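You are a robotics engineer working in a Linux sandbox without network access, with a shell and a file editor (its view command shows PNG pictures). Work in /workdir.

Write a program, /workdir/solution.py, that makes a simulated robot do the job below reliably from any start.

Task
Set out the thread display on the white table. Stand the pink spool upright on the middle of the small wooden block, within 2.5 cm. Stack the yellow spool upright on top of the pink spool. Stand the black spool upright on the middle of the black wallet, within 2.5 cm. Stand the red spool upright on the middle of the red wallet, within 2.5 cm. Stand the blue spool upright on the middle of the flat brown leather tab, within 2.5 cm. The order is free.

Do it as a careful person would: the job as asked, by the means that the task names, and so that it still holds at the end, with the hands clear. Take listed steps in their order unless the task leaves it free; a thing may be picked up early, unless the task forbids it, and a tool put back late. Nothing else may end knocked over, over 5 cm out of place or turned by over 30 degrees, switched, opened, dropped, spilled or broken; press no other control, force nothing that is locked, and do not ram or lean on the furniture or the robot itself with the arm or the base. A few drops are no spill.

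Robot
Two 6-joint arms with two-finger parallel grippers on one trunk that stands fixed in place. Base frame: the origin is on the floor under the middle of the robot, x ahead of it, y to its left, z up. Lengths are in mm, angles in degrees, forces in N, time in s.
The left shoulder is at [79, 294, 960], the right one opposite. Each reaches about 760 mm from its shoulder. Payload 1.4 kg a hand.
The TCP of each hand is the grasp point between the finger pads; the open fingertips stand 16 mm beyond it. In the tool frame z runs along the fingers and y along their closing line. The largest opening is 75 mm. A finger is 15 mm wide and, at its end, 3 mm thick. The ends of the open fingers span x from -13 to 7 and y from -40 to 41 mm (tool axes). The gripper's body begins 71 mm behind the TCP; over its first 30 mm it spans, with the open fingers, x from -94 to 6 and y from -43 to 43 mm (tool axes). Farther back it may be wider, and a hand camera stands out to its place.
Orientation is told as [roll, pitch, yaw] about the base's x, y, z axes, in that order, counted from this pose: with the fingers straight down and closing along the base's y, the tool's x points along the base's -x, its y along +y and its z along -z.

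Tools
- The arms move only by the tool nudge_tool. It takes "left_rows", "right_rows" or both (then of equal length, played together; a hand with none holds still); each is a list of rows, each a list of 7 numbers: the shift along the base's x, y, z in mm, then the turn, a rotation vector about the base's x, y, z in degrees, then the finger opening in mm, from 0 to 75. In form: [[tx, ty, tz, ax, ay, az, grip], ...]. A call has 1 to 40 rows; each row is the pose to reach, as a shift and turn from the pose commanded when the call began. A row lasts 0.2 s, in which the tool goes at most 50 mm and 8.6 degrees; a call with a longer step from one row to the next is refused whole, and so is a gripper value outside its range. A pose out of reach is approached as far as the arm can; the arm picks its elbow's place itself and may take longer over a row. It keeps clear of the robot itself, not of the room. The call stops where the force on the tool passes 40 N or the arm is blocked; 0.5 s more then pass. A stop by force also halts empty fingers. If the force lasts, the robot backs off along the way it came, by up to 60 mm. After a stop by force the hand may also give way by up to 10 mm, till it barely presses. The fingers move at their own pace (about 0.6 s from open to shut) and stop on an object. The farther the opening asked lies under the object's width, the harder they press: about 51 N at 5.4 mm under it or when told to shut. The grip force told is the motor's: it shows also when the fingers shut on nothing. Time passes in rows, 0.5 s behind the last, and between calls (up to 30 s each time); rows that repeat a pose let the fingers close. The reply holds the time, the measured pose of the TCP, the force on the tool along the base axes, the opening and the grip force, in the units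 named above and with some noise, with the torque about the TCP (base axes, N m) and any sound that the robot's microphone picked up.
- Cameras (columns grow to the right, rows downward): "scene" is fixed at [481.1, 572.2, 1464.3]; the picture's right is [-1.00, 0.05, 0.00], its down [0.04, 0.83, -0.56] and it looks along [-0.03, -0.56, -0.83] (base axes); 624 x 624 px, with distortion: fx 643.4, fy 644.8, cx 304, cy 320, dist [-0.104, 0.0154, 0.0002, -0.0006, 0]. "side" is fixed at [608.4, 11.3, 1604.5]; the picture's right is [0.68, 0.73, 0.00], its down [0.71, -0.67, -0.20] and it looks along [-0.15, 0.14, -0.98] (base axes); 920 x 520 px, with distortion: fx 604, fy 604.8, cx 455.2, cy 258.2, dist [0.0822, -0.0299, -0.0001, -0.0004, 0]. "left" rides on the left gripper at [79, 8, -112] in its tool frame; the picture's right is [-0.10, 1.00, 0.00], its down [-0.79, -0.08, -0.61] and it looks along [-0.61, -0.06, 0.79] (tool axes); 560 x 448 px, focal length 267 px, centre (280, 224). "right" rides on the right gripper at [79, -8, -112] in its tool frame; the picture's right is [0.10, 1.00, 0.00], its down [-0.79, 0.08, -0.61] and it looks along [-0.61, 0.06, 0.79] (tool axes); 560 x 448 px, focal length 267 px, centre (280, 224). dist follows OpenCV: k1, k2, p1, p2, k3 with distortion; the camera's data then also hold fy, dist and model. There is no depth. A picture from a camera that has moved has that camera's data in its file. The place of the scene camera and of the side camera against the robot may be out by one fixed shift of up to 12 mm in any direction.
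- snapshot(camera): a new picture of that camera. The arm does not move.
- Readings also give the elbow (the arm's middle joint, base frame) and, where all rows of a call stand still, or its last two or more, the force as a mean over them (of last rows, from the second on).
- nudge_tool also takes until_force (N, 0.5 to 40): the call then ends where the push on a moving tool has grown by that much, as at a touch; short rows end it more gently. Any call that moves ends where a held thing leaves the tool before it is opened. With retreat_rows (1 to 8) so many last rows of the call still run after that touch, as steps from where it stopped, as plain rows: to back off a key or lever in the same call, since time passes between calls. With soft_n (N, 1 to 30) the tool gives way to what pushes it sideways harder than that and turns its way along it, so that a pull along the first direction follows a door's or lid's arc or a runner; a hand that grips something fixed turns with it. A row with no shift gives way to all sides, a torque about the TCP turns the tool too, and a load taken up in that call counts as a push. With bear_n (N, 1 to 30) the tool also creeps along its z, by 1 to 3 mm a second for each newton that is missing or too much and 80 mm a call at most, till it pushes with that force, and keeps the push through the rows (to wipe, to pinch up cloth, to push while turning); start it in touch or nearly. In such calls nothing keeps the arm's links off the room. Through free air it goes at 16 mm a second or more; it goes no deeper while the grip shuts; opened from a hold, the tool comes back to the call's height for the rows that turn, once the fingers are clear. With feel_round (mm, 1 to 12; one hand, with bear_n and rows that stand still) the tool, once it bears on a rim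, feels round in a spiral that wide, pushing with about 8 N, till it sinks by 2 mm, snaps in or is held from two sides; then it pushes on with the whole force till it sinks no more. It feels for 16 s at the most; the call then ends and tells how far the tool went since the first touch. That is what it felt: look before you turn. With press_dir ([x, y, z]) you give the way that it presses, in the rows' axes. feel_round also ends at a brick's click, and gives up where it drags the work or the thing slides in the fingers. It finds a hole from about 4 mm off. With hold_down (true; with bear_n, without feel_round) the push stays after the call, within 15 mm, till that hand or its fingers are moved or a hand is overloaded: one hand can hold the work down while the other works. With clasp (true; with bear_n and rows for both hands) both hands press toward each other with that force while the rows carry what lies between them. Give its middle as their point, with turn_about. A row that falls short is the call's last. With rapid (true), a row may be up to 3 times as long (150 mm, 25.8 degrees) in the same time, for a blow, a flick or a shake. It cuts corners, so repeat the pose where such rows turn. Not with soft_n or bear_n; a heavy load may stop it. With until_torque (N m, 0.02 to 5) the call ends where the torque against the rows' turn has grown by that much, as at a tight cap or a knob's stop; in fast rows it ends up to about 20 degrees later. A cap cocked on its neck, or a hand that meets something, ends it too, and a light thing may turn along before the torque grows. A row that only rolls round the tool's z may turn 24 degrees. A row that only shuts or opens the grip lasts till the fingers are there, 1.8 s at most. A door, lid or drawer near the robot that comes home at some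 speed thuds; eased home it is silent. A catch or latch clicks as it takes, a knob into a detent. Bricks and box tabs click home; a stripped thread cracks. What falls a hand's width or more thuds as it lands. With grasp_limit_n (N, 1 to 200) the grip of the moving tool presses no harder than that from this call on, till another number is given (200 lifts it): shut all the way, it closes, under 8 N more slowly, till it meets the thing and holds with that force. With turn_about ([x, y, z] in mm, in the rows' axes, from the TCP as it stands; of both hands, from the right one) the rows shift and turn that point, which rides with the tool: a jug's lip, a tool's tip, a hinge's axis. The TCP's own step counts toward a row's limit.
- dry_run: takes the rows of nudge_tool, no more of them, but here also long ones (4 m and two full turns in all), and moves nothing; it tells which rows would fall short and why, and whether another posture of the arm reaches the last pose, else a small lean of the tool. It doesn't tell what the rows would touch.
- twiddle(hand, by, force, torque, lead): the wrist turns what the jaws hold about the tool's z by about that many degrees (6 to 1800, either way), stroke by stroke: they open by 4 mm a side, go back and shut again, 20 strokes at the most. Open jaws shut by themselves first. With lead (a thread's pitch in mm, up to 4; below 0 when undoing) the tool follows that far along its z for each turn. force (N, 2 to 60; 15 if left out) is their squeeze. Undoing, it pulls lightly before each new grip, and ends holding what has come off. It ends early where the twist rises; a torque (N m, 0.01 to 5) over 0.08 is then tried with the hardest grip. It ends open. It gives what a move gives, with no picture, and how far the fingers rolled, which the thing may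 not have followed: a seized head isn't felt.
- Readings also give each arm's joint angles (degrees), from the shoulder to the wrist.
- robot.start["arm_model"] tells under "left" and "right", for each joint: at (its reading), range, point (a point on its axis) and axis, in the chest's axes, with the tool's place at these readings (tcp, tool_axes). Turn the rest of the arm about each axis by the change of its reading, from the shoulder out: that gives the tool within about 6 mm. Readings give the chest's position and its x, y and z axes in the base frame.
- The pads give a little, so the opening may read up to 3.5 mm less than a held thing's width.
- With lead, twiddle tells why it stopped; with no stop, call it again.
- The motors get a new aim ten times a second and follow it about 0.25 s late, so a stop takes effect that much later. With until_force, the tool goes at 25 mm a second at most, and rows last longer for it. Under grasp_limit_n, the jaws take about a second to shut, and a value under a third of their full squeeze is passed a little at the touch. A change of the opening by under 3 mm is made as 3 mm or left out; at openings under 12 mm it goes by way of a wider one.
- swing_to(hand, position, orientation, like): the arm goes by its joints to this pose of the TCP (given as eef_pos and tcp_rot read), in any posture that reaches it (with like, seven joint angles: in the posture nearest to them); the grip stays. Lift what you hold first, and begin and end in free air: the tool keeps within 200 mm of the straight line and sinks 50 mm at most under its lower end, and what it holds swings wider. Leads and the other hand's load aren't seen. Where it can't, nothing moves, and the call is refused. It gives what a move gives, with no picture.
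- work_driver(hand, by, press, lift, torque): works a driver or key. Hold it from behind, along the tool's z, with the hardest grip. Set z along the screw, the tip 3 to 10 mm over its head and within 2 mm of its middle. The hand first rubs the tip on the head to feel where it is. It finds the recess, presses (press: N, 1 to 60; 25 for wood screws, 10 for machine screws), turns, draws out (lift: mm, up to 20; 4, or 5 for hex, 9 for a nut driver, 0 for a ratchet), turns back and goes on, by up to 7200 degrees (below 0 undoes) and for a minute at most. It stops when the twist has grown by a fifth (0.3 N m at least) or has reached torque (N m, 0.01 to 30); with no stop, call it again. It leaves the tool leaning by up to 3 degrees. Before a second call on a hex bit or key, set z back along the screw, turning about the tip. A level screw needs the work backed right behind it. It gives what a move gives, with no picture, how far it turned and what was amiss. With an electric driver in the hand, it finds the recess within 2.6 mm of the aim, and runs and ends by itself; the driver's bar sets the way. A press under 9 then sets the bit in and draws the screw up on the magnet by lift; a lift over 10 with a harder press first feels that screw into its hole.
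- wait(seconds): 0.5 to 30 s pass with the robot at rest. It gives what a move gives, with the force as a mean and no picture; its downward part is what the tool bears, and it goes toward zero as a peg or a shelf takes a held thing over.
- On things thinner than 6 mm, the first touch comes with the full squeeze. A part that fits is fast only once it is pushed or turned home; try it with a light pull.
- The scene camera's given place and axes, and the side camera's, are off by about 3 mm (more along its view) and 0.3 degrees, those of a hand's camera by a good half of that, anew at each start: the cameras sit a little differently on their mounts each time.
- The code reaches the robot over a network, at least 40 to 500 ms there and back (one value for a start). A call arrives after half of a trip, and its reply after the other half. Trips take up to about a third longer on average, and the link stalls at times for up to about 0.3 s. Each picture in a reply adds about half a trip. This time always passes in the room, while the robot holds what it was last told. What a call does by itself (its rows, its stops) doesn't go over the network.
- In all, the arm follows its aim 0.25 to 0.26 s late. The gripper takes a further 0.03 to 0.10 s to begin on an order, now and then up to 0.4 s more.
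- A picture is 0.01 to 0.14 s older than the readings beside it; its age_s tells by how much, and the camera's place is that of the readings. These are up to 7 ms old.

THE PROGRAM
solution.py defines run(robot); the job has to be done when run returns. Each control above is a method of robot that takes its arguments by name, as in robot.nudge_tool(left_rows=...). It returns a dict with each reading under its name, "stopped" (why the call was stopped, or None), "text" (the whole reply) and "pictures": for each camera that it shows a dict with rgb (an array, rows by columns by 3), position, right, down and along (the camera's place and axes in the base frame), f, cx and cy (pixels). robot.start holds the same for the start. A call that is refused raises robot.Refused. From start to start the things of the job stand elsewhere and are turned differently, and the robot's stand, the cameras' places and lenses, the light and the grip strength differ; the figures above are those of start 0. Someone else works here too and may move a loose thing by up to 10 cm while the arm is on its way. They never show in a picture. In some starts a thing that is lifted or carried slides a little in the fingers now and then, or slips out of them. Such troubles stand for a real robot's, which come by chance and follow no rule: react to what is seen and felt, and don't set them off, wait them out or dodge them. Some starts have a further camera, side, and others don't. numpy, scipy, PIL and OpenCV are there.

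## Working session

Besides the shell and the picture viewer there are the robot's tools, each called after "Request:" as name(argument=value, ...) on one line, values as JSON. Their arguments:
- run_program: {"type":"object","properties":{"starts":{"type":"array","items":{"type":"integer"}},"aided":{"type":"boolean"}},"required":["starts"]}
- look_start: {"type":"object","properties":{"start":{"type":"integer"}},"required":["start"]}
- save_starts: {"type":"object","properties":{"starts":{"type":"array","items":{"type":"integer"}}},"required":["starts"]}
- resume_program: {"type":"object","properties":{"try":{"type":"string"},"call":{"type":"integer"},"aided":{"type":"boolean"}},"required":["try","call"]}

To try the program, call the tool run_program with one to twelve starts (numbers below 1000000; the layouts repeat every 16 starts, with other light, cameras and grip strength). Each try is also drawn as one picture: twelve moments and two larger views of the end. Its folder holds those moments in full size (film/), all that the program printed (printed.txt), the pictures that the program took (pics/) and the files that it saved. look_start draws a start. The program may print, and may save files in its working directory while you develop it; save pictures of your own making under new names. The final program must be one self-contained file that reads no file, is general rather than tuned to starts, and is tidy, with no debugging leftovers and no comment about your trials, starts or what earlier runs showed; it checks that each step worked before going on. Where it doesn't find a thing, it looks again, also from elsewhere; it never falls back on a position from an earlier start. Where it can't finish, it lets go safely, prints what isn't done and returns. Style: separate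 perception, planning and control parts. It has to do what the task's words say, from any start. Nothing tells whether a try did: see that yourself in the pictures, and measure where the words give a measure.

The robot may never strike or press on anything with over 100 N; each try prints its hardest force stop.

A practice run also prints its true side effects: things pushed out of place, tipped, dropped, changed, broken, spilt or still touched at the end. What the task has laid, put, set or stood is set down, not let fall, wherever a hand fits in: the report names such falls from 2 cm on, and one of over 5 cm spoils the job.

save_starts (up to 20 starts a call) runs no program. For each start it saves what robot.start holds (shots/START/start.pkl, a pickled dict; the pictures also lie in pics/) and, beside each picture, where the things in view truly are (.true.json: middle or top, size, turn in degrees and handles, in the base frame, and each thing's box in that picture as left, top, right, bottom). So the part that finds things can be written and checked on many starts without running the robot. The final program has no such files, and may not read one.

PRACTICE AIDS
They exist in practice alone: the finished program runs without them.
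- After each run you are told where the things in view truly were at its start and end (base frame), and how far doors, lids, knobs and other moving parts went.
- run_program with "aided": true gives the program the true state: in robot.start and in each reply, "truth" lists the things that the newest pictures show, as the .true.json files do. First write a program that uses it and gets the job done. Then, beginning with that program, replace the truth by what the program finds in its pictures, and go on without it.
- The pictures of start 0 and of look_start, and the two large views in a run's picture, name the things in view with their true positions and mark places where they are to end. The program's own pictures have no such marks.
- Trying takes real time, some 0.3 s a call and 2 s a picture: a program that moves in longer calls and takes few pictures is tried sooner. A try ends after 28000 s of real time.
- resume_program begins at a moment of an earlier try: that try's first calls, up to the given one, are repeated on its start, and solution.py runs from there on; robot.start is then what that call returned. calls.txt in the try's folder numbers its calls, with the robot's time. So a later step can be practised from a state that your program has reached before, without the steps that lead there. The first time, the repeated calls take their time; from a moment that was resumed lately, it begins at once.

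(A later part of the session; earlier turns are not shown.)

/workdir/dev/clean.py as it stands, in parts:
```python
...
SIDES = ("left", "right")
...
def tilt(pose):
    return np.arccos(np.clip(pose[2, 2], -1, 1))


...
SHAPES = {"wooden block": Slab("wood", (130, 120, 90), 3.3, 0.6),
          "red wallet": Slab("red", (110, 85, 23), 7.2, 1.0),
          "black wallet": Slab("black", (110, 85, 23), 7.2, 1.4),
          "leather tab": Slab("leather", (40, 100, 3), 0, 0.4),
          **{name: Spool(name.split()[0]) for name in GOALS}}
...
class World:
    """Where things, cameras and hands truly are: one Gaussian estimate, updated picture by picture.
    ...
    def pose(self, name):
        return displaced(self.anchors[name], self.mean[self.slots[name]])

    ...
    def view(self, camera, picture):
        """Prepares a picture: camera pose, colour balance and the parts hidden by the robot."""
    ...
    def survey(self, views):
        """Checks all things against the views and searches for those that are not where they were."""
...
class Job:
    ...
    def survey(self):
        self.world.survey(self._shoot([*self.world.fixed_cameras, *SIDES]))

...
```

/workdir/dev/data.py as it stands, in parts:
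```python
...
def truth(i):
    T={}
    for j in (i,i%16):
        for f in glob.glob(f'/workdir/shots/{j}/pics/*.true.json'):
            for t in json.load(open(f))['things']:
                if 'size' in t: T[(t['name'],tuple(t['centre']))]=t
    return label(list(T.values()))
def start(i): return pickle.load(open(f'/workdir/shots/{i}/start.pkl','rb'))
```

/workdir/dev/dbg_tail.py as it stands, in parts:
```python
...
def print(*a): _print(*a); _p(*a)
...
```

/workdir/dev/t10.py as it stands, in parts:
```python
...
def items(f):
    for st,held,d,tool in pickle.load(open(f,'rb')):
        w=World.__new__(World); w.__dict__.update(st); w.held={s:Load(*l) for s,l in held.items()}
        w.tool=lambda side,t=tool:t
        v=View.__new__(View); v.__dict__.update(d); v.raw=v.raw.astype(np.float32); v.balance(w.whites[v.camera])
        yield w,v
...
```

Request:
run_program(starts=[77,124,125,126,127,2000,2002,2006,2008,2013,2015,2029])

```text
start 77: the program ran to its end; ended at 244 s after 137 calls; force stops 0; side effects: none; picture: runs/023_start77/film.png
truly, at the start (base frame, mm): thread spool middle [476.0, 86.0, 678.0], turned 81.0 degrees; wooden riser block middle [600.0, 170.0, 695.0], turned -142.0 degrees; thread spool middle [473.0, -35.0, 678.0], turned 0.0 degrees; thread spool middle [611.0, 2.0, 678.0], turned 109.0 degrees; leather wallet middle [720.0, 10.0, 662.0], turned 180.0 degrees; thread spool middle [612.0, -116.0, 678.0], turned -32.0 degrees; leather wallet middle [720.0, -120.0, 662.0], turned 180.0 degrees; thread spool middle [474.0, -105.0, 678.0], turned 84.0 degrees; leather cuff tab middle [490.0, -200.0, 651.0], turned 180.0 degrees; trainer middle [642.0, 415.0, 1023.0], turned -52.0 degrees; loafer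 middle [505.0, -410.0, 692.0], turned -48.0 degrees
truly, at the end (base frame, mm): thread spool middle [606.0, 169.0, 768.0], turned 89.0 degrees; wooden riser block middle [600.0, 170.0, 695.0], turned -142.0 degrees; thread spool middle [605.0, 168.0, 824.0], turned 24.0 degrees; thread spool middle [713.0, 13.0, 701.0], turned 83.0 degrees; leather wallet middle [720.0, 10.0, 662.0], turned 180.0 degrees; thread spool middle [727.0, -123.0, 701.0], turned -34.0 degrees; leather wallet middle [720.0, -120.0, 662.0], turned 180.0 degrees; thread spool middle [491.0, -201.0, 681.0], turned 49.0 degrees; leather cuff tab middle [490.0, -200.0, 651.0], turned 180.0 degrees; loafer middle [505.0, -410.0, 692.0], turned -48.0 degrees; trainer middle [642.0, 415.0, 1023.0], turned -52.0 degrees
Taking the red spool with the right hand.
Setting the red spool on the red wallet.
Taking the blue spool with the right hand.
Setting the blue spool on the leather tab.
Taking the pink spool with the left hand.
Setting the pink spool on the wooden block.
Taking the yellow spool with the left hand.
Setting the yellow spool on the pink spool.
Taking the black spool with the left hand.
Setting the black spool on the black wallet.
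All five spools stand in their places.

start 124: the program ran to its end; ended at 273 s after 173 calls; force stops 0; side effects: none; picture: runs/023_start124/film.png
truly, at the start (base frame, mm): thread spool middle [432.0, 77.0, 678.0], turned 78.0 degrees; wooden riser block middle [550.0, 170.0, 695.0], turned -142.0 degrees; thread spool middle [425.0, -16.0, 678.0], turned -10.0 degrees; thread spool middle [558.0, 3.0, 678.0], turned -179.0 degrees; leather wallet middle [670.0, 10.0, 662.0], turned 180.0 degrees; thread spool middle [530.0, -117.0, 678.0], turned -39.0 degrees; leather wallet middle [670.0, -120.0, 662.0], turned 180.0 degrees; thread spool middle [430.0, -140.0, 678.0], turned 23.0 degrees; leather cuff tab middle [409.0, -203.0, 651.0], turned -116.0 degrees; trainer middle [592.0, 415.0, 1023.0], turned -52.0 degrees; loafer middle [455.0, -410.0, 692.0], turned -48.0 degrees
truly, at the end (base frame, mm): thread spool middle [558.0, 168.0, 768.0], turned 95.0 degrees; wooden riser block middle [550.0, 170.0, 695.0], turned -142.0 degrees; thread spool middle [559.0, 168.0, 824.0], turned 8.0 degrees; thread spool middle [674.0, 6.0, 701.0], turned 177.0 degrees; leather wallet middle [670.0, 10.0, 662.0], turned 180.0 degrees; thread spool middle [671.0, -122.0, 701.0], turned -13.0 degrees; leather wallet middle [670.0, -120.0, 662.0], turned 180.0 degrees; thread spool middle [411.0, -206.0, 681.0], turned 5.0 degrees; leather cuff tab middle [409.0, -203.0, 651.0], turned -116.0 degrees; loafer middle [455.0, -410.0, 692.0], turned -48.0 degrees; trainer middle [592.0, 415.0, 1023.0], turned -52.0 degrees; slipper middle [615.0, -310.0, 690.0], turned -40.0 degrees
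Taking the red spool with the right hand.
Setting the red spool on the red wallet.
Taking the black spool with the right hand.
Setback: the black spool is not where it was.
Taking the black spool with the right hand.
Setting the black spool on the black wallet.
Taking the blue spool with the left hand.
Setting the blue spool on the leather tab.
Taking the pink spool with the left hand.
Setting the pink spool on the wooden block.
Taking the yellow spool with the left hand.
Setting the yellow spool on the pink spool.
All five spools stand in their places.

start 125: the program ran to its end; ended at 235 s after 143 calls; force stops 0; side effects: none; picture: runs/023_start125/film.png
truly, at the start (base frame, mm): thread spool middle [476.0, 86.0, 678.0], turned 81.0 degrees; wooden riser block middle [600.0, 170.0, 695.0], turned -142.0 degrees; thread spool middle [473.0, -35.0, 678.0], turned 0.0 degrees; thread spool middle [611.0, 2.0, 678.0], turned 109.0 degrees; leather wallet middle [720.0, 10.0, 662.0], turned 180.0 degrees; thread spool middle [612.0, -116.0, 678.0], turned -32.0 degrees; leather wallet middle [720.0, -120.0, 662.0], turned 180.0 degrees; thread spool middle [474.0, -105.0, 678.0], turned 84.0 degrees; leather cuff tab middle [490.0, -200.0, 651.0], turned 180.0 degrees; trainer middle [642.0, 415.0, 1023.0], turned -52.0 degrees; loafer middle [505.0, -410.0, 692.0], turned -48.0 degrees
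truly, at the end (base frame, mm): thread spool middle [597.0, 258.0, 768.0], turned 99.0 degrees; wooden riser block middle [595.0, 257.0, 695.0], turned -145.0 degrees; thread spool middle [593.0, 256.0, 824.0], turned 33.0 degrees; thread spool middle [714.0, 10.0, 701.0], turned 90.0 degrees; leather wallet middle [720.0, 10.0, 662.0], turned 180.0 degrees; thread spool middle [721.0, -124.0, 701.0], turned -34.0 degrees; leather wallet middle [720.0, -120.0, 662.0], turned 180.0 degrees; thread spool middle [492.0, -202.0, 681.0], turned 49.0 degrees; leather cuff tab middle [490.0, -200.0, 651.0], turned 180.0 degrees; loafer middle [505.0, -410.0, 692.0], turned -48.0 degrees; trainer middle [642.0, 415.0, 1023.0], turned -52.0 degrees
Taking the red spool with the right hand.
Setting the red spool on the red wallet.
Taking the blue spool with the right hand.
Setting the blue spool on the leather tab.
Taking the pink spool with the left hand.
Setting the pink spool on the wooden block.
Setback: the wooden block is not where it was.
Setting the pink spool on the wooden block.
Taking the black spool with the left hand.
Setting the black spool on the black wallet.
Taking the yellow spool with the left hand.
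Setting the yellow spool on the pink spool.
All five spools stand in their places.

start 126: the program ran to its end; ended at 250 s after 144 calls; force stops 0; side effects: none; picture: runs/023_start126/film.png
truly, at the start (base frame, mm): thread spool middle [431.0, 101.0, 678.0], turned -86.0 degrees; wooden riser block middle [550.0, 220.0, 695.0], turned -142.0 degrees; thread spool middle [410.0, 20.0, 678.0], turned 179.0 degrees; thread spool middle [502.0, 38.0, 678.0], turned 145.0 degrees; leather wallet middle [670.0, 60.0, 662.0], turned 180.0 degrees; thread spool middle [503.0, -51.0, 678.0], turned -117.0 degrees; leather wallet middle [670.0, -70.0, 662.0], turned 180.0 degrees; thread spool middle [420.0, -87.0, 678.0], turned -148.0 degrees; leather cuff tab middle [403.0, -165.0, 651.0], turned 72.0 degrees; trainer middle [592.0, 465.0, 1023.0], turned -52.0 degrees; loafer middle [455.0, -360.0, 692.0], turned -48.0 degrees
truly, at the end (base frame, mm): thread spool middle [555.0, 219.0, 768.0], turned -58.0 degrees; wooden riser block middle [550.0, 220.0, 695.0], turned -142.0 degrees; thread spool middle [554.0, 220.0, 824.0], turned -143.0 degrees; thread spool middle [674.0, 60.0, 701.0], turned 146.0 degrees; leather wallet middle [670.0, 60.0, 662.0], turned 180.0 degrees; thread spool middle [678.0, -72.0, 701.0], turned -159.0 degrees; leather wallet middle [670.0, -70.0, 662.0], turned 180.0 degrees; thread spool middle [404.0, -169.0, 681.0], turned -155.0 degrees; leather cuff tab middle [403.0, -165.0, 651.0], turned 72.0 degrees; loafer middle [455.0, -360.0, 692.0], turned -48.0 degrees; trainer middle [592.0, 465.0, 1023.0], turned -52.0 degrees; slipper middle [615.0, -260.0, 690.0], turned -40.0 degrees
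Taking the red spool with the right hand.
Setting the red spool on the red wallet.
Taking the black spool with the left hand.
Setting the black spool on the black wallet.
Taking the blue spool with the left hand.
Setting the blue spool on the leather tab.
Taking the pink spool with the left hand.
Setting the pink spool on the wooden block.
Taking the yellow spool with the left hand.
Setting the yellow spool on the pink spool.
All five spools stand in their places.

start 127: the program ran to its end; ended at 238 s after 139 calls; force stops 0; side effects: none; picture: runs/023_start127/film.png
truly, at the start (base frame, mm): thread spool middle [429.0, 152.0, 678.0], turned -30.0 degrees; wooden riser block middle [550.0, 220.0, 695.0], turned -142.0 degrees; thread spool middle [430.0, 25.0, 678.0], turned 0.0 degrees; thread spool middle [538.0, 87.0, 678.0], turned -75.0 degrees; leather wallet middle [724.0, 90.0, 662.0], turned -30.0 degrees; thread spool middle [498.0, -36.0, 678.0], turned -156.0 degrees; leather wallet middle [670.0, -70.0, 662.0], turned 180.0 degrees; thread spool middle [430.0, -74.0, 678.0], turned -29.0 degrees; leather cuff tab middle [440.0, -150.0, 651.0], turned 180.0 degrees; trainer middle [592.0, 465.0, 1023.0], turned -52.0 degrees
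truly, at the end (base frame, mm): thread spool middle [557.0, 219.0, 768.0], turned -17.0 degrees; wooden riser block middle [550.0, 220.0, 695.0], turned -142.0 degrees; thread spool middle [557.0, 217.0, 824.0], turned 27.0 degrees; thread spool middle [723.0, 93.0, 701.0], turned -125.0 degrees; leather wallet middle [724.0, 90.0, 662.0], turned -30.0 degrees; thread spool middle [664.0, -77.0, 701.0], turned 169.0 degrees; leather wallet middle [670.0, -70.0, 662.0], turned 180.0 degrees; thread spool middle [440.0, -153.0, 681.0], turned -32.0 degrees; leather cuff tab middle [440.0, -150.0, 651.0], turned 180.0 degrees; loafer middle [455.0, -360.0, 692.0], turned -48.0 degrees; trainer middle [592.0, 465.0, 1023.0], turned -52.0 degrees; slipper middle [615.0, -260.0, 690.0], turned -40.0 degrees
Taking the red spool with the right hand.
Setting the red spool on the red wallet.
Taking the black spool with the left hand.
Setting the black spool on the black wallet.
Taking the blue spool with the left hand.
Setting the blue spool on the leather tab.
Taking the pink spool with the left hand.
Setting the pink spool on the wooden block.
Taking the yellow spool with the left hand.
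Setting the yellow spool on the pink spool.
All five spools stand in their places.

start 2000: the program ran to its end; ended at 276 s after 150 calls; force stops 0; side effects: none; picture: runs/023_start2000/film.png
truly, at the start (base frame, mm): thread spool middle [470.0, 180.0, 678.0], turned 46.0 degrees; wooden riser block middle [600.0, 270.0, 695.0], turned -142.0 degrees; thread spool middle [463.0, 67.0, 678.0], turned -171.0 degrees; thread spool middle [574.0, 120.0, 678.0], turned -83.0 degrees; leather wallet middle [726.0, 112.0, 662.0], turned -85.0 degrees; thread spool middle [557.0, -13.0, 678.0], turned -39.0 degrees; leather wallet middle [720.0, -20.0, 662.0], turned 180.0 degrees; thread spool middle [470.0, -20.0, 678.0], turned 180.0 degrees; leather cuff tab middle [490.0, -100.0, 651.0], turned 180.0 degrees; loafer middle [505.0, -310.0, 692.0], turned -48.0 degrees; trainer middle [642.0, 515.0, 1023.0], turned -52.0 degrees; slipper middle [665.0, -210.0, 690.0], turned -40.0 degrees
truly, at the end (base frame, mm): thread spool middle [604.0, 272.0, 768.0], turned 42.0 degrees; wooden riser block middle [600.0, 270.0, 695.0], turned -142.0 degrees; thread spool middle [604.0, 273.0, 824.0], turned -149.0 degrees; thread spool middle [716.0, 109.0, 701.0], turned -96.0 degrees; leather wallet middle [726.0, 112.0, 662.0], turned -85.0 degrees; thread spool middle [721.0, -23.0, 701.0], turned -4.0 degrees; leather wallet middle [720.0, -20.0, 662.0], turned 180.0 degrees; thread spool middle [489.0, -100.0, 681.0], turned 180.0 degrees; leather cuff tab middle [490.0, -100.0, 651.0], turned 180.0 degrees; loafer middle [505.0, -310.0, 692.0], turned -48.0 degrees; trainer middle [642.0, 515.0, 1023.0], turned -52.0 degrees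; slipper middle [665.0, -210.0, 690.0], turned -40.0 degrees
Taking the black spool with the left hand.
Setting the black spool on the black wallet.
Taking the blue spool with the left hand.
Setting the blue spool on the leather tab.
Taking the red spool with the right hand.
Setting the red spool on the red wallet.
Taking the pink spool with the left hand.
Setting the pink spool on the wooden block.
Taking the yellow spool with the left hand.
Setting the yellow spool on the pink spool.
All five spools stand in their places.

start 2002: the program ran to its end; ended at 241 s after 143 calls; force stops 0; side effects: none; picture: runs/023_start2002/film.png
truly, at the start (base frame, mm): thread spool middle [428.0, 125.0, 678.0], turned 152.0 degrees; wooden riser block middle [550.0, 220.0, 695.0], turned -142.0 degrees; thread spool middle [412.0, 28.0, 678.0], turned 22.0 degrees; thread spool middle [566.0, 49.0, 678.0], turned -82.0 degrees; leather wallet middle [704.0, 54.0, 662.0], turned -28.0 degrees; thread spool middle [541.0, -84.0, 678.0], turned 65.0 degrees; leather wallet middle [670.0, -70.0, 662.0], turned -180.0 degrees; thread spool middle [424.0, -75.0, 678.0], turned 40.0 degrees; leather cuff tab middle [440.0, -150.0, 651.0], turned -180.0 degrees; trainer middle [592.0, 465.0, 1023.0], turned -52.0 degrees
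truly, at the end (base frame, mm): thread spool middle [553.0, 217.0, 768.0], turned 168.0 degrees; wooden riser block middle [550.0, 220.0, 695.0], turned -142.0 degrees; thread spool middle [553.0, 217.0, 824.0], turned 60.0 degrees; thread spool middle [708.0, 52.0, 701.0], turned -123.0 degrees; leather wallet middle [704.0, 54.0, 662.0], turned -28.0 degrees; thread spool middle [672.0, -72.0, 701.0], turned 100.0 degrees; leather wallet middle [670.0, -70.0, 662.0], turned -180.0 degrees; thread spool middle [440.0, -151.0, 681.0], turned 21.0 degrees; leather cuff tab middle [440.0, -150.0, 651.0], turned -180.0 degrees; loafer middle [455.0, -360.0, 692.0], turned -48.0 degrees; trainer middle [592.0, 465.0, 1023.0], turned -52.0 degrees; slipper middle [615.0, -260.0, 690.0], turned -40.0 degrees
Taking the red spool with the right hand.
Setting the red spool on the red wallet.
Taking the black spool with the left hand.
Setting the black spool on the black wallet.
Taking the blue spool with the left hand.
Setting the blue spool on the leather tab.
Taking the pink spool with the left hand.
Setting the pink spool on the wooden block.
Taking the yellow spool with the left hand.
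Setting the yellow spool on the pink spool.
All five spools stand in their places.

start 2006: the program ran to its end; ended at 232 s after 137 calls; force stops 0; side effects: none; picture: runs/023_start2006/film.png
truly, at the start (base frame, mm): thread spool middle [430.0, 113.0, 678.0], turned -64.0 degrees; wooden riser block middle [550.0, 220.0, 695.0], turned -142.0 degrees; thread spool middle [420.0, 10.0, 678.0], turned 180.0 degrees; thread spool middle [541.0, 62.0, 678.0], turned 143.0 degrees; leather wallet middle [705.0, 97.0, 662.0], turned 82.0 degrees; thread spool middle [522.0, -70.0, 678.0], turned 133.0 degrees; leather wallet middle [670.0, -70.0, 662.0], turned 180.0 degrees; thread spool middle [420.0, -70.0, 678.0], turned 180.0 degrees; leather cuff tab middle [440.0, -150.0, 651.0], turned 180.0 degrees; loafer middle [455.0, -360.0, 692.0], turned -48.0 degrees; slipper middle [615.0, -260.0, 690.0], turned -40.0 degrees; trainer middle [592.0, 465.0, 1023.0], turned -52.0 degrees
truly, at the end (base frame, mm): thread spool middle [557.0, 220.0, 768.0], turned -45.0 degrees; wooden riser block middle [550.0, 220.0, 695.0], turned -142.0 degrees; thread spool middle [556.0, 219.0, 824.0], turned -157.0 degrees; thread spool middle [699.0, 98.0, 701.0], turned 145.0 degrees; leather wallet middle [705.0, 97.0, 662.0], turned 82.0 degrees; thread spool middle [679.0, -70.0, 701.0], turned 121.0 degrees; leather wallet middle [670.0, -70.0, 662.0], turned 180.0 degrees; thread spool middle [442.0, -154.0, 681.0], turned -175.0 degrees; leather cuff tab middle [440.0, -150.0, 651.0], turned 180.0 degrees; loafer middle [455.0, -360.0, 692.0], turned -48.0 degrees; trainer middle [592.0, 465.0, 1023.0], turned -52.0 degrees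; slipper middle [615.0, -260.0, 690.0], turned -40.0 degrees
Taking the red spool with the right hand.
Setting the red spool on the red wallet.
Taking the black spool with the left hand.
Setting the black spool on the black wallet.
Taking the blue spool with the left hand.
Setting the blue spool on the leather tab.
Taking the pink spool with the left hand.
Setting the pink spool on the wooden block.
Taking the yellow spool with the left hand.
Setting the yellow spool on the pink spool.
All five spools stand in their places.

start 2008: the program ran to its end; ended at 245 s after 143 calls; force stops 0; side effects: none; picture: runs/023_start2008/film.png
truly, at the start (base frame, mm): thread spool middle [415.0, 69.0, 678.0], turned 178.0 degrees; wooden riser block middle [550.0, 170.0, 695.0], turned -142.0 degrees; thread spool middle [420.0, -40.0, 678.0], turned 180.0 degrees; thread spool middle [554.0, -12.0, 678.0], turned -145.0 degrees; leather wallet middle [694.0, 6.0, 662.0], turned 97.0 degrees; thread spool middle [539.0, -111.0, 678.0], turned 75.0 degrees; leather wallet middle [670.0, -120.0, 662.0], turned 180.0 degrees; thread spool middle [423.0, -128.0, 678.0], turned 53.0 degrees; leather cuff tab middle [440.0, -200.0, 651.0], turned 180.0 degrees; trainer middle [592.0, 415.0, 1023.0], turned -52.0 degrees; loafer middle [455.0, -410.0, 692.0], turned -48.0 degrees; slipper middle [615.0, -310.0, 690.0], turned -40.0 degrees
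truly, at the end (base frame, mm): thread spool middle [554.0, 169.0, 768.0], turned -160.0 degrees; wooden riser block middle [550.0, 170.0, 695.0], turned -142.0 degrees; thread spool middle [554.0, 170.0, 824.0], turned -153.0 degrees; thread spool middle [686.0, 5.0, 701.0], turned 168.0 degrees; leather wallet middle [694.0, 6.0, 662.0], turned 97.0 degrees; thread spool middle [675.0, -122.0, 701.0], turned 61.0 degrees; leather wallet middle [670.0, -120.0, 662.0], turned 180.0 degrees; thread spool middle [440.0, -201.0, 681.0], turned 58.0 degrees; leather cuff tab middle [440.0, -200.0, 651.0], turned 180.0 degrees; loafer middle [455.0, -410.0, 692.0], turned -48.0 degrees; trainer middle [592.0, 415.0, 1023.0], turned -52.0 degrees; slipper middle [615.0, -310.0, 690.0], turned -40.0 degrees
Taking the red spool with the right hand.
Setting the red spool on the red wallet.
Taking the black spool with the right hand.
Setting the black spool on the black wallet.
Taking the blue spool with the left hand.
Setting the blue spool on the leather tab.
Taking the pink spool with the left hand.
Setting the pink spool on the wooden block.
Taking the yellow spool with the left hand.
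Setting the yellow spool on the pink spool.
All five spools stand in their places.

start 2013: the program ran to its end; ended at 244 s after 150 calls; force stops 0; side effects: none; picture: runs/023_start2013/film.png
truly, at the start (base frame, mm): thread spool middle [476.0, 86.0, 678.0], turned 81.0 degrees; wooden riser block middle [600.0, 170.0, 695.0], turned -142.0 degrees; thread spool middle [473.0, -35.0, 678.0], turned 0.0 degrees; thread spool middle [611.0, 2.0, 678.0], turned 109.0 degrees; leather wallet middle [720.0, 10.0, 662.0], turned -180.0 degrees; thread spool middle [612.0, -116.0, 678.0], turned -32.0 degrees; leather wallet middle [720.0, -120.0, 662.0], turned -180.0 degrees; thread spool middle [474.0, -105.0, 678.0], turned 84.0 degrees; leather cuff tab middle [490.0, -200.0, 651.0], turned -180.0 degrees; trainer middle [642.0, 415.0, 1023.0], turned -52.0 degrees
truly, at the end (base frame, mm): thread spool middle [606.0, 169.0, 768.0], turned 90.0 degrees; wooden riser block middle [600.0, 170.0, 695.0], turned -142.0 degrees; thread spool middle [605.0, 166.0, 824.0], turned 23.0 degrees; thread spool middle [718.0, 11.0, 701.0], turned 87.0 degrees; leather wallet middle [720.0, 10.0, 662.0], turned 180.0 degrees; thread spool middle [730.0, -121.0, 701.0], turned -36.0 degrees; leather wallet middle [720.0, -120.0, 662.0], turned -180.0 degrees; thread spool middle [488.0, -201.0, 681.0], turned 48.0 degrees; leather cuff tab middle [490.0, -200.0, 651.0], turned -180.0 degrees; trainer middle [642.0, 415.0, 1023.0], turned -52.0 degrees; loafer middle [505.0, -410.0, 692.0], turned -48.0 degrees
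Taking the red spool with the right hand.
Setting the red spool on the red wallet.
Taking the blue spool with the right hand.
Setting the blue spool on the leather tab.
Taking the pink spool with the left hand.
Setting the pink spool on the wooden block.
Taking the yellow spool with the left hand.
Setting the yellow spool on the pink spool.
Taking the black spool with the left hand.
Setting the black spool on the black wallet.
All five spools stand in their places.

start 2015: the program ran to its end; ended at 238 s after 145 calls; force stops 0; side effects: none; picture: runs/023_start2015/film.png
truly, at the start (base frame, mm): thread spool middle [429.0, 152.0, 678.0], turned -30.0 degrees; wooden riser block middle [550.0, 220.0, 695.0], turned -142.0 degrees; thread spool middle [430.0, 25.0, 678.0], turned 0.0 degrees; thread spool middle [538.0, 87.0, 678.0], turned -75.0 degrees; leather wallet middle [724.0, 90.0, 662.0], turned -30.0 degrees; thread spool middle [498.0, -36.0, 678.0], turned -156.0 degrees; leather wallet middle [670.0, -70.0, 662.0], turned 180.0 degrees; thread spool middle [430.0, -74.0, 678.0], turned -29.0 degrees; leather cuff tab middle [440.0, -150.0, 651.0], turned 180.0 degrees; loafer middle [455.0, -360.0, 692.0], turned -48.0 degrees; trainer middle [592.0, 465.0, 1023.0], turned -52.0 degrees
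truly, at the end (base frame, mm): thread spool middle [555.0, 219.0, 768.0], turned -15.0 degrees; wooden riser block middle [550.0, 220.0, 695.0], turned -142.0 degrees; thread spool middle [556.0, 220.0, 824.0], turned 28.0 degrees; thread spool middle [723.0, 92.0, 701.0], turned -125.0 degrees; leather wallet middle [724.0, 90.0, 662.0], turned -30.0 degrees; thread spool middle [666.0, -72.0, 701.0], turned 160.0 degrees; leather wallet middle [670.0, -70.0, 662.0], turned 180.0 degrees; thread spool middle [442.0, -153.0, 681.0], turned -31.0 degrees; leather cuff tab middle [440.0, -150.0, 651.0], turned 180.0 degrees; loafer middle [455.0, -360.0, 692.0], turned -48.0 degrees; trainer middle [592.0, 465.0, 1023.0], turned -52.0 degrees; slipper middle [615.0, -260.0, 690.0], turned -40.0 degrees
Taking the red spool with the right hand.
Setting the red spool on the red wallet.
Taking the black spool with the left hand.
Setting the black spool on the black wallet.
Taking the blue spool with the left hand.
Setting the blue spool on the leather tab.
Taking the pink spool with the left hand.
Setting the pink spool on the wooden block.
Taking the yellow spool with the left hand.
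Setting the yellow spool on the pink spool.
All five spools stand in their places.

start 2029: the program ran to its end; ended at 280 s after 147 calls; force stops 0; side effects: none; picture: runs/023_start2029/film.png
truly, at the start (base frame, mm): thread spool middle [476.0, 86.0, 678.0], turned 81.0 degrees; wooden riser block middle [600.0, 170.0, 695.0], turned -142.0 degrees; thread spool middle [473.0, -35.0, 678.0], turned 0.0 degrees; thread spool middle [611.0, 2.0, 678.0], turned 109.0 degrees; leather wallet middle [720.0, 10.0, 662.0], turned 180.0 degrees; thread spool middle [612.0, -116.0, 678.0], turned -32.0 degrees; leather wallet middle [720.0, -120.0, 662.0], turned 180.0 degrees; thread spool middle [474.0, -105.0, 678.0], turned 84.0 degrees; leather cuff tab middle [490.0, -200.0, 651.0], turned 180.0 degrees; loafer middle [505.0, -410.0, 692.0], turned -48.0 degrees; trainer middle [642.0, 415.0, 1023.0], turned -52.0 degrees; slipper middle [665.0, -310.0, 690.0], turned -40.0 degrees
truly, at the end (base frame, mm): thread spool middle [602.0, 169.0, 768.0], turned 88.0 degrees; wooden riser block middle [600.0, 170.0, 695.0], turned -142.0 degrees; thread spool middle [604.0, 168.0, 824.0], turned 24.0 degrees; thread spool middle [714.0, 13.0, 701.0], turned 93.0 degrees; leather wallet middle [720.0, 10.0, 662.0], turned 180.0 degrees; thread spool middle [722.0, -122.0, 701.0], turned -34.0 degrees; leather wallet middle [720.0, -120.0, 662.0], turned 180.0 degrees; thread spool middle [496.0, -200.0, 681.0], turned 48.0 degrees; leather cuff tab middle [490.0, -200.0, 651.0], turned 180.0 degrees; loafer middle [505.0, -410.0, 692.0], turned -48.0 degrees; trainer middle [642.0, 415.0, 1023.0], turned -52.0 degrees; slipper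 middle [665.0, -310.0, 690.0], turned -40.0 degrees
Taking the red spool with the right hand.
Setting the red spool on the red wallet.
Taking the blue spool with the right hand.
Setting the blue spool on the leather tab.
Taking the pink spool with the left hand.
Setting the pink spool on the wooden block.
Taking the yellow spool with the left hand.
Setting the yellow spool on the pink spool.
Taking the black spool with the left hand.
Setting the black spool on the black wallet.
All five spools stand in their places.
```

View /workdir/runs/023_start125/film.png

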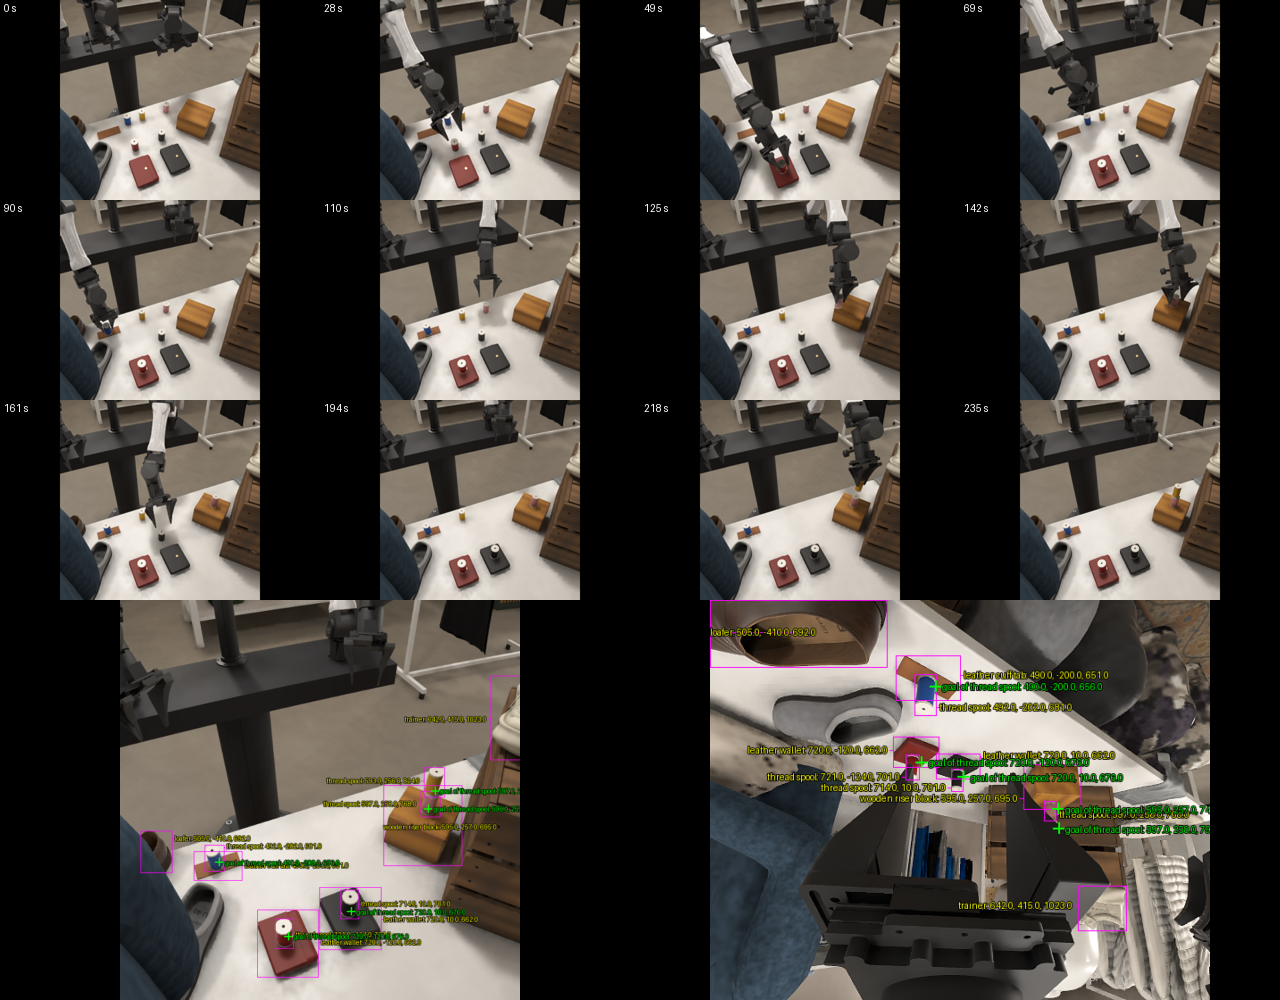

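```bash
cd /workdir/dev; cat t1.py data.py; ls /workdir/shots | tr '\n' ' '; for d in /workdir/runs/02[13]_*; do ls $d/pics | grep -q side || echo noside $d; done
```

```text
import sys,time,pickle,importlib,numpy as np,cv2
src=open('p1_base.py').read()+open('p2_perc.py').read()
exec(src)
import data
from mont import mont
NAME={'block':'wooden block','tab':'leather tab',**{c:c+' spool' for c in ['blue','yellow','pink','red','black']}}
np.set_printoptions(suppress=True,precision=1,linewidth=200)
ims=[]
drop=sys.argv[1].split(',') 
for i in map(int,sys.argv[2:]):
    st=data.start(i)
    for d in drop: st['pictures'].pop(d,None)
    t=time.time();w=World(st);views=[w.view(c,p) for c,p in sorted(st['pictures'].items(),key=lambda x:x[0] in SIDES)]
    w.survey(views);tr={NAME.get(k,k):v for k,v in data.truth(i).items()}
    e={k:(w.pose(k)[:2,3]-v['centre'][:2]) for k,v in tr.items() if k in w.anchors};m=np.median(list(e.values()),0)
    print(i,'%.1fs'%(time.time()-t),'table',w.mean[0].round(1),'shift',m,'worst',max((np.linalg.norm(v-m).round(1),k) for k,v in e.items()),'missing',[k for k in tr if k not in e],[k for k in e if tilt(w.pose(k))>.1])
    if 0: print('     ',' | '.join(k[:7]+' '+' '.join('%d/%d'%tuple(int(9.99*max(0,x)) for x in w.match(v,k,w.pose(k))) for v in views) for k in e))
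    c=w.clutter;im=np.dstack([(GRID[...,0]>c.front_edge)*120,(c.gaps==0)*255,(c.gaps==0)*0]).astype(np.uint8)
    for k,p in w.poses().items():
        fill_hull(tmp:=np.zeros(im.shape[:2],np.uint8),((place_points(p,SHAPES[k].hull)[:,:2]-WORK_AREA[0])/4)[:,::-1]);im[tmp>0]=(0,0,255)
    ims.append(im)

import numpy as np, pickle, json, glob
def label(things):
    """true things -> dict by task name"""
    blk=[t for t in things if 'block' in t['name']][0]
    o=np.array(blk['centre'][:2])-[600,270]
    out={'block':blk}
    sp=[t for t in things if 'spool' in t['name']]
    from scipy.optimize import linear_sum_assignment as lsa
    def asg(L,names,pts):
        if not L: return
        C=np.array([[np.sum((np.array(t['centre'][:2])-o-p)**2) for p in pts] for t in L])
        for i,j in zip(*lsa(C)): out[names[j]]=L[i]
    asg(sp,['blue','yellow','pink','red','black'],np.array([(470,-20),(470,70),(470,170),(570,-15),(580,110)]))
    asg([t for t in things if 'wallet' in t['name']],['red wallet','black wallet'],np.array([(720,-20),(720,110)]))
    out['tab']=[t for t in things if 'tab' in t['name']][0]
    return out
def truth(i):
    T={}
    for j in (i,i%16):
        for f in glob.glob(f'/workdir/shots/{j}/pics/*.true.json'):
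            for t in json.load(open(f))['things']:
                if 'size' in t: T[(t['name'],tuple(t['centre']))]=t
    return label(list(T.values()))
def start(i): return pickle.load(open(f'/workdir/shots/{i}/start.pkl','rb'))
0 1 10 11 12 13 14 15 16 17 18 19 2 3 4 5 6 7 8 9 
```

Request:
save_starts(starts=[300,301,302,303,304,305,306,307,308,309,310,311,312,313,314,315,316,317,318,319])

```text
shots/300: start.pkl, pics/000_scene.true.json, pics/000_right.true.json, pics/000_left.true.json, pics/000_side.true.json
shots/301: start.pkl, pics/000_scene.true.json, pics/000_right.true.json, pics/000_left.true.json, pics/000_side.true.json
shots/302: start.pkl, pics/000_scene.true.json, pics/000_right.true.json, pics/000_left.true.json, pics/000_side.true.json
shots/303: start.pkl, pics/000_scene.true.json, pics/000_right.true.json, pics/000_left.true.json, pics/000_side.true.json
shots/304: start.pkl, pics/000_scene.true.json, pics/000_right.true.json, pics/000_left.true.json, pics/000_side.true.json
shots/305: start.pkl, pics/000_scene.true.json, pics/000_right.true.json, pics/000_left.true.json, pics/000_side.true.json
shots/306: start.pkl, pics/000_scene.true.json, pics/000_right.true.json, pics/000_left.true.json, pics/000_side.true.json
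shots/307: start.pkl, pics/000_scene.true.json, pics/000_right.true.json, pics/000_left.true.json, pics/000_side.true.json
shots/308: start.pkl, pics/000_scene.true.json, pics/000_right.true.json, pics/000_left.true.json, pics/000_side.true.json
shots/309: start.pkl, pics/000_scene.true.json, pics/000_right.true.json, pics/000_left.true.json, pics/000_side.true.json
shots/310: start.pkl, pics/000_scene.true.json, pics/000_right.true.json, pics/000_left.true.json, pics/000_side.true.json
shots/311: start.pkl, pics/000_scene.true.json, pics/000_right.true.json, pics/000_left.true.json, pics/000_side.true.json
shots/312: start.pkl, pics/000_scene.true.json, pics/000_right.true.json, pics/000_left.true.json, pics/000_side.true.json
shots/313: start.pkl, pics/000_scene.true.json, pics/000_right.true.json, pics/000_left.true.json, pics/000_side.true.json
shots/314: start.pkl, pics/000_scene.true.json, pics/000_right.true.json, pics/000_left.true.json, pics/000_side.true.json
shots/315: start.pkl, pics/000_scene.true.json, pics/000_right.true.json, pics/000_left.true.json, pics/000_side.true.json
shots/316: start.pkl, pics/000_scene.true.json, pics/000_right.true.json, pics/000_left.true.json, pics/000_side.true.json
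shots/317: start.pkl, pics/000_scene.true.json, pics/000_right.true.json, pics/000_left.true.json, pics/000_side.true.json
shots/318: start.pkl, pics/000_scene.true.json, pics/000_right.true.json, pics/000_left.true.json, pics/000_side.true.json
shots/319: start.pkl, pics/000_scene.true.json, pics/000_right.true.json, pics/000_left.true.json, pics/000_side.true.json
```

Request:
save_starts(starts=[320,321,322,323,324,325,326,327,328,329,330,331,332,333,334,335,336,337,338,339])

```text
shots/320: start.pkl, pics/000_scene.true.json, pics/000_right.true.json, pics/000_left.true.json, pics/000_side.true.json
shots/321: start.pkl, pics/000_scene.true.json, pics/000_right.true.json, pics/000_left.true.json, pics/000_side.true.json
shots/322: start.pkl, pics/000_scene.true.json, pics/000_right.true.json, pics/000_left.true.json, pics/000_side.true.json
shots/323: start.pkl, pics/000_scene.true.json, pics/000_right.true.json, pics/000_left.true.json, pics/000_side.true.json
shots/324: start.pkl, pics/000_scene.true.json, pics/000_right.true.json, pics/000_left.true.json, pics/000_side.true.json
shots/325: start.pkl, pics/000_scene.true.json, pics/000_right.true.json, pics/000_left.true.json, pics/000_side.true.json
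shots/326: start.pkl, pics/000_scene.true.json, pics/000_right.true.json, pics/000_left.true.json, pics/000_side.true.json
shots/327: start.pkl, pics/000_scene.true.json, pics/000_right.true.json, pics/000_left.true.json, pics/000_side.true.json
shots/328: start.pkl, pics/000_scene.true.json, pics/000_right.true.json, pics/000_left.true.json, pics/000_side.true.json
shots/329: start.pkl, pics/000_scene.true.json, pics/000_right.true.json, pics/000_left.true.json, pics/000_side.true.json
shots/330: start.pkl, pics/000_scene.true.json, pics/000_right.true.json, pics/000_left.true.json, pics/000_side.true.json
shots/331: start.pkl, pics/000_scene.true.json, pics/000_right.true.json, pics/000_left.true.json, pics/000_side.true.json
shots/332: start.pkl, pics/000_scene.true.json, pics/000_right.true.json, pics/000_left.true.json, pics/000_side.true.json
shots/333: start.pkl, pics/000_scene.true.json, pics/000_right.true.json, pics/000_left.true.json, pics/000_side.true.json
shots/334: start.pkl, pics/000_scene.true.json, pics/000_right.true.json, pics/000_left.true.json, pics/000_side.true.json
shots/335: start.pkl, pics/000_scene.true.json, pics/000_right.true.json, pics/000_left.true.json, pics/000_side.true.json
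shots/336: start.pkl, pics/000_scene.true.json, pics/000_right.true.json, pics/000_left.true.json, pics/000_side.true.json
shots/337: start.pkl, pics/000_scene.true.json, pics/000_right.true.json, pics/000_left.true.json, pics/000_side.true.json
shots/338: start.pkl, pics/000_scene.true.json, pics/000_right.true.json, pics/000_left.true.json, pics/000_side.true.json
shots/339: start.pkl, pics/000_scene.true.json, pics/000_right.true.json, pics/000_left.true.json, pics/000_side.true.json
```

Request:
save_starts(starts=[340,341,342,343,344,345,346,347,348,349,350,351,352,353,354,355,356,357,358,359])

```text
shots/340: start.pkl, pics/000_scene.true.json, pics/000_right.true.json, pics/000_left.true.json, pics/000_side.true.json
shots/341: start.pkl, pics/000_scene.true.json, pics/000_right.true.json, pics/000_left.true.json, pics/000_side.true.json
shots/342: start.pkl, pics/000_scene.true.json, pics/000_right.true.json, pics/000_left.true.json, pics/000_side.true.json
shots/343: start.pkl, pics/000_scene.true.json, pics/000_right.true.json, pics/000_left.true.json, pics/000_side.true.json
shots/344: start.pkl, pics/000_scene.true.json, pics/000_right.true.json, pics/000_left.true.json, pics/000_side.true.json
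shots/345: start.pkl, pics/000_scene.true.json, pics/000_right.true.json, pics/000_left.true.json, pics/000_side.true.json
shots/346: start.pkl, pics/000_scene.true.json, pics/000_right.true.json, pics/000_left.true.json, pics/000_side.true.json
shots/347: start.pkl, pics/000_scene.true.json, pics/000_right.true.json, pics/000_left.true.json, pics/000_side.true.json
shots/348: start.pkl, pics/000_scene.true.json, pics/000_right.true.json, pics/000_left.true.json, pics/000_side.true.json
shots/349: start.pkl, pics/000_scene.true.json, pics/000_right.true.json, pics/000_left.true.json, pics/000_side.true.json
shots/350: start.pkl, pics/000_scene.true.json, pics/000_right.true.json, pics/000_left.true.json, pics/000_side.true.json
shots/351: start.pkl, pics/000_scene.true.json, pics/000_right.true.json, pics/000_left.true.json, pics/000_side.true.json
shots/352: start.pkl, pics/000_scene.true.json, pics/000_right.true.json, pics/000_left.true.json, pics/000_side.true.json
shots/353: start.pkl, pics/000_scene.true.json, pics/000_right.true.json, pics/000_left.true.json, pics/000_side.true.json
shots/354: start.pkl, pics/000_scene.true.json, pics/000_right.true.json, pics/000_left.true.json, pics/000_side.true.json
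shots/355: start.pkl, pics/000_scene.true.json, pics/000_right.true.json, pics/000_left.true.json, pics/000_side.true.json
shots/356: start.pkl, pics/000_scene.true.json, pics/000_right.true.json, pics/000_left.true.json, pics/000_side.true.json
shots/357: start.pkl, pics/000_scene.true.json, pics/000_right.true.json, pics/000_left.true.json, pics/000_side.true.json
shots/358: start.pkl, pics/000_scene.true.json, pics/000_right.true.json, pics/000_left.true.json, pics/000_side.true.json
shots/359: start.pkl, pics/000_scene.true.json, pics/000_right.true.json, pics/000_left.true.json, pics/000_side.true.json
```

```bash
cd /workdir/dev; export OMP_NUM_THREADS=1; md5sum /workdir/solution.py clean.py; cat > t16.py <<'E'
# first survey against the true places, with and without the side camera
import sys,numpy as np,data
exec(open('clean.py').read())
NAME={'block':'wooden block','tab':'leather tab',**{c:c+' spool' for c in ['blue','yellow','pink','red','black']}}
def one(a):
    i,drop=a; st=data.start(i)
    if drop: st['pictures'].pop('side',None)
    w=World(st); w.survey([w.view(c,p) for c,p in sorted(st['pictures'].items(),key=lambda x:x[0] in SIDES)])
    tr={NAME.get(k,k):v for k,v in data.truth(i).items()}
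    e={k:w.pose(k)[:2,3]-v['centre'][:2] for k,v in tr.items() if k in w.anchors}; m=np.median(list(e.values()),0)
    worst=max((round(float(np.linalg.norm(v-m)),1),k) for k,v in e.items())
    return i,drop,worst,[k for k in SHAPES if k not in w.anchors],[k for k in e if tilt(w.pose(k))>.1],round(float(w.mean[0]),1)
if __name__=='__main__':
    from multiprocessing import Pool
    cv2.setNumThreads(1)
    with Pool(2) as p: R=p.map(one,[(i,d) for i in range(300,360) for d in (0,1)],1)
    for d in (0,1):
        r=[x for x in R if x[1]==d]; print('no side' if d else 'with side',len(r),'worst error percentiles',np.percentile([x[2][0] for x in r],[50,90,100]))
    for x in R:
        if x[2][0]>6 or x[3] or x[4]: print(x)
E
time python3 t16.py
```

```text
63ece37e90acee188ea27295a29592ac  /workdir/solution.py
63ece37e90acee188ea27295a29592ac  clean.py
with side 60 worst error percentiles [1.25 3.33 8.8 ]
no side 60 worst error percentiles [1.6  5.82 8.4 ]
(303, 0, (8.8, 'wooden block'), [], [], 8.3)
(305, 0, (8.6, 'wooden block'), [], [], 1.1)
(316, 0, (6.3, 'black wallet'), [], [], 1.3)
(325, 0, (6.4, 'black wallet'), [], [], 2.9)
(325, 1, (6.3, 'black wallet'), [], [], 3.5)
(336, 1, (8.4, 'wooden block'), [], [], 3.3)
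(339, 0, (6.5, 'wooden block'), [], [], 3.4)
(339, 1, (6.8, 'wooden block'), [], [], 0.6)
(344, 0, (7.7, 'black wallet'), [], [], 2.9)
(344, 1, (8.0, 'black wallet'), [], [], 5.9)
(348, 1, (7.8, 'wooden block'), [], [], 3.4)
real	8m1.394s
user	15m41.388s
sys	0m4.922s
```

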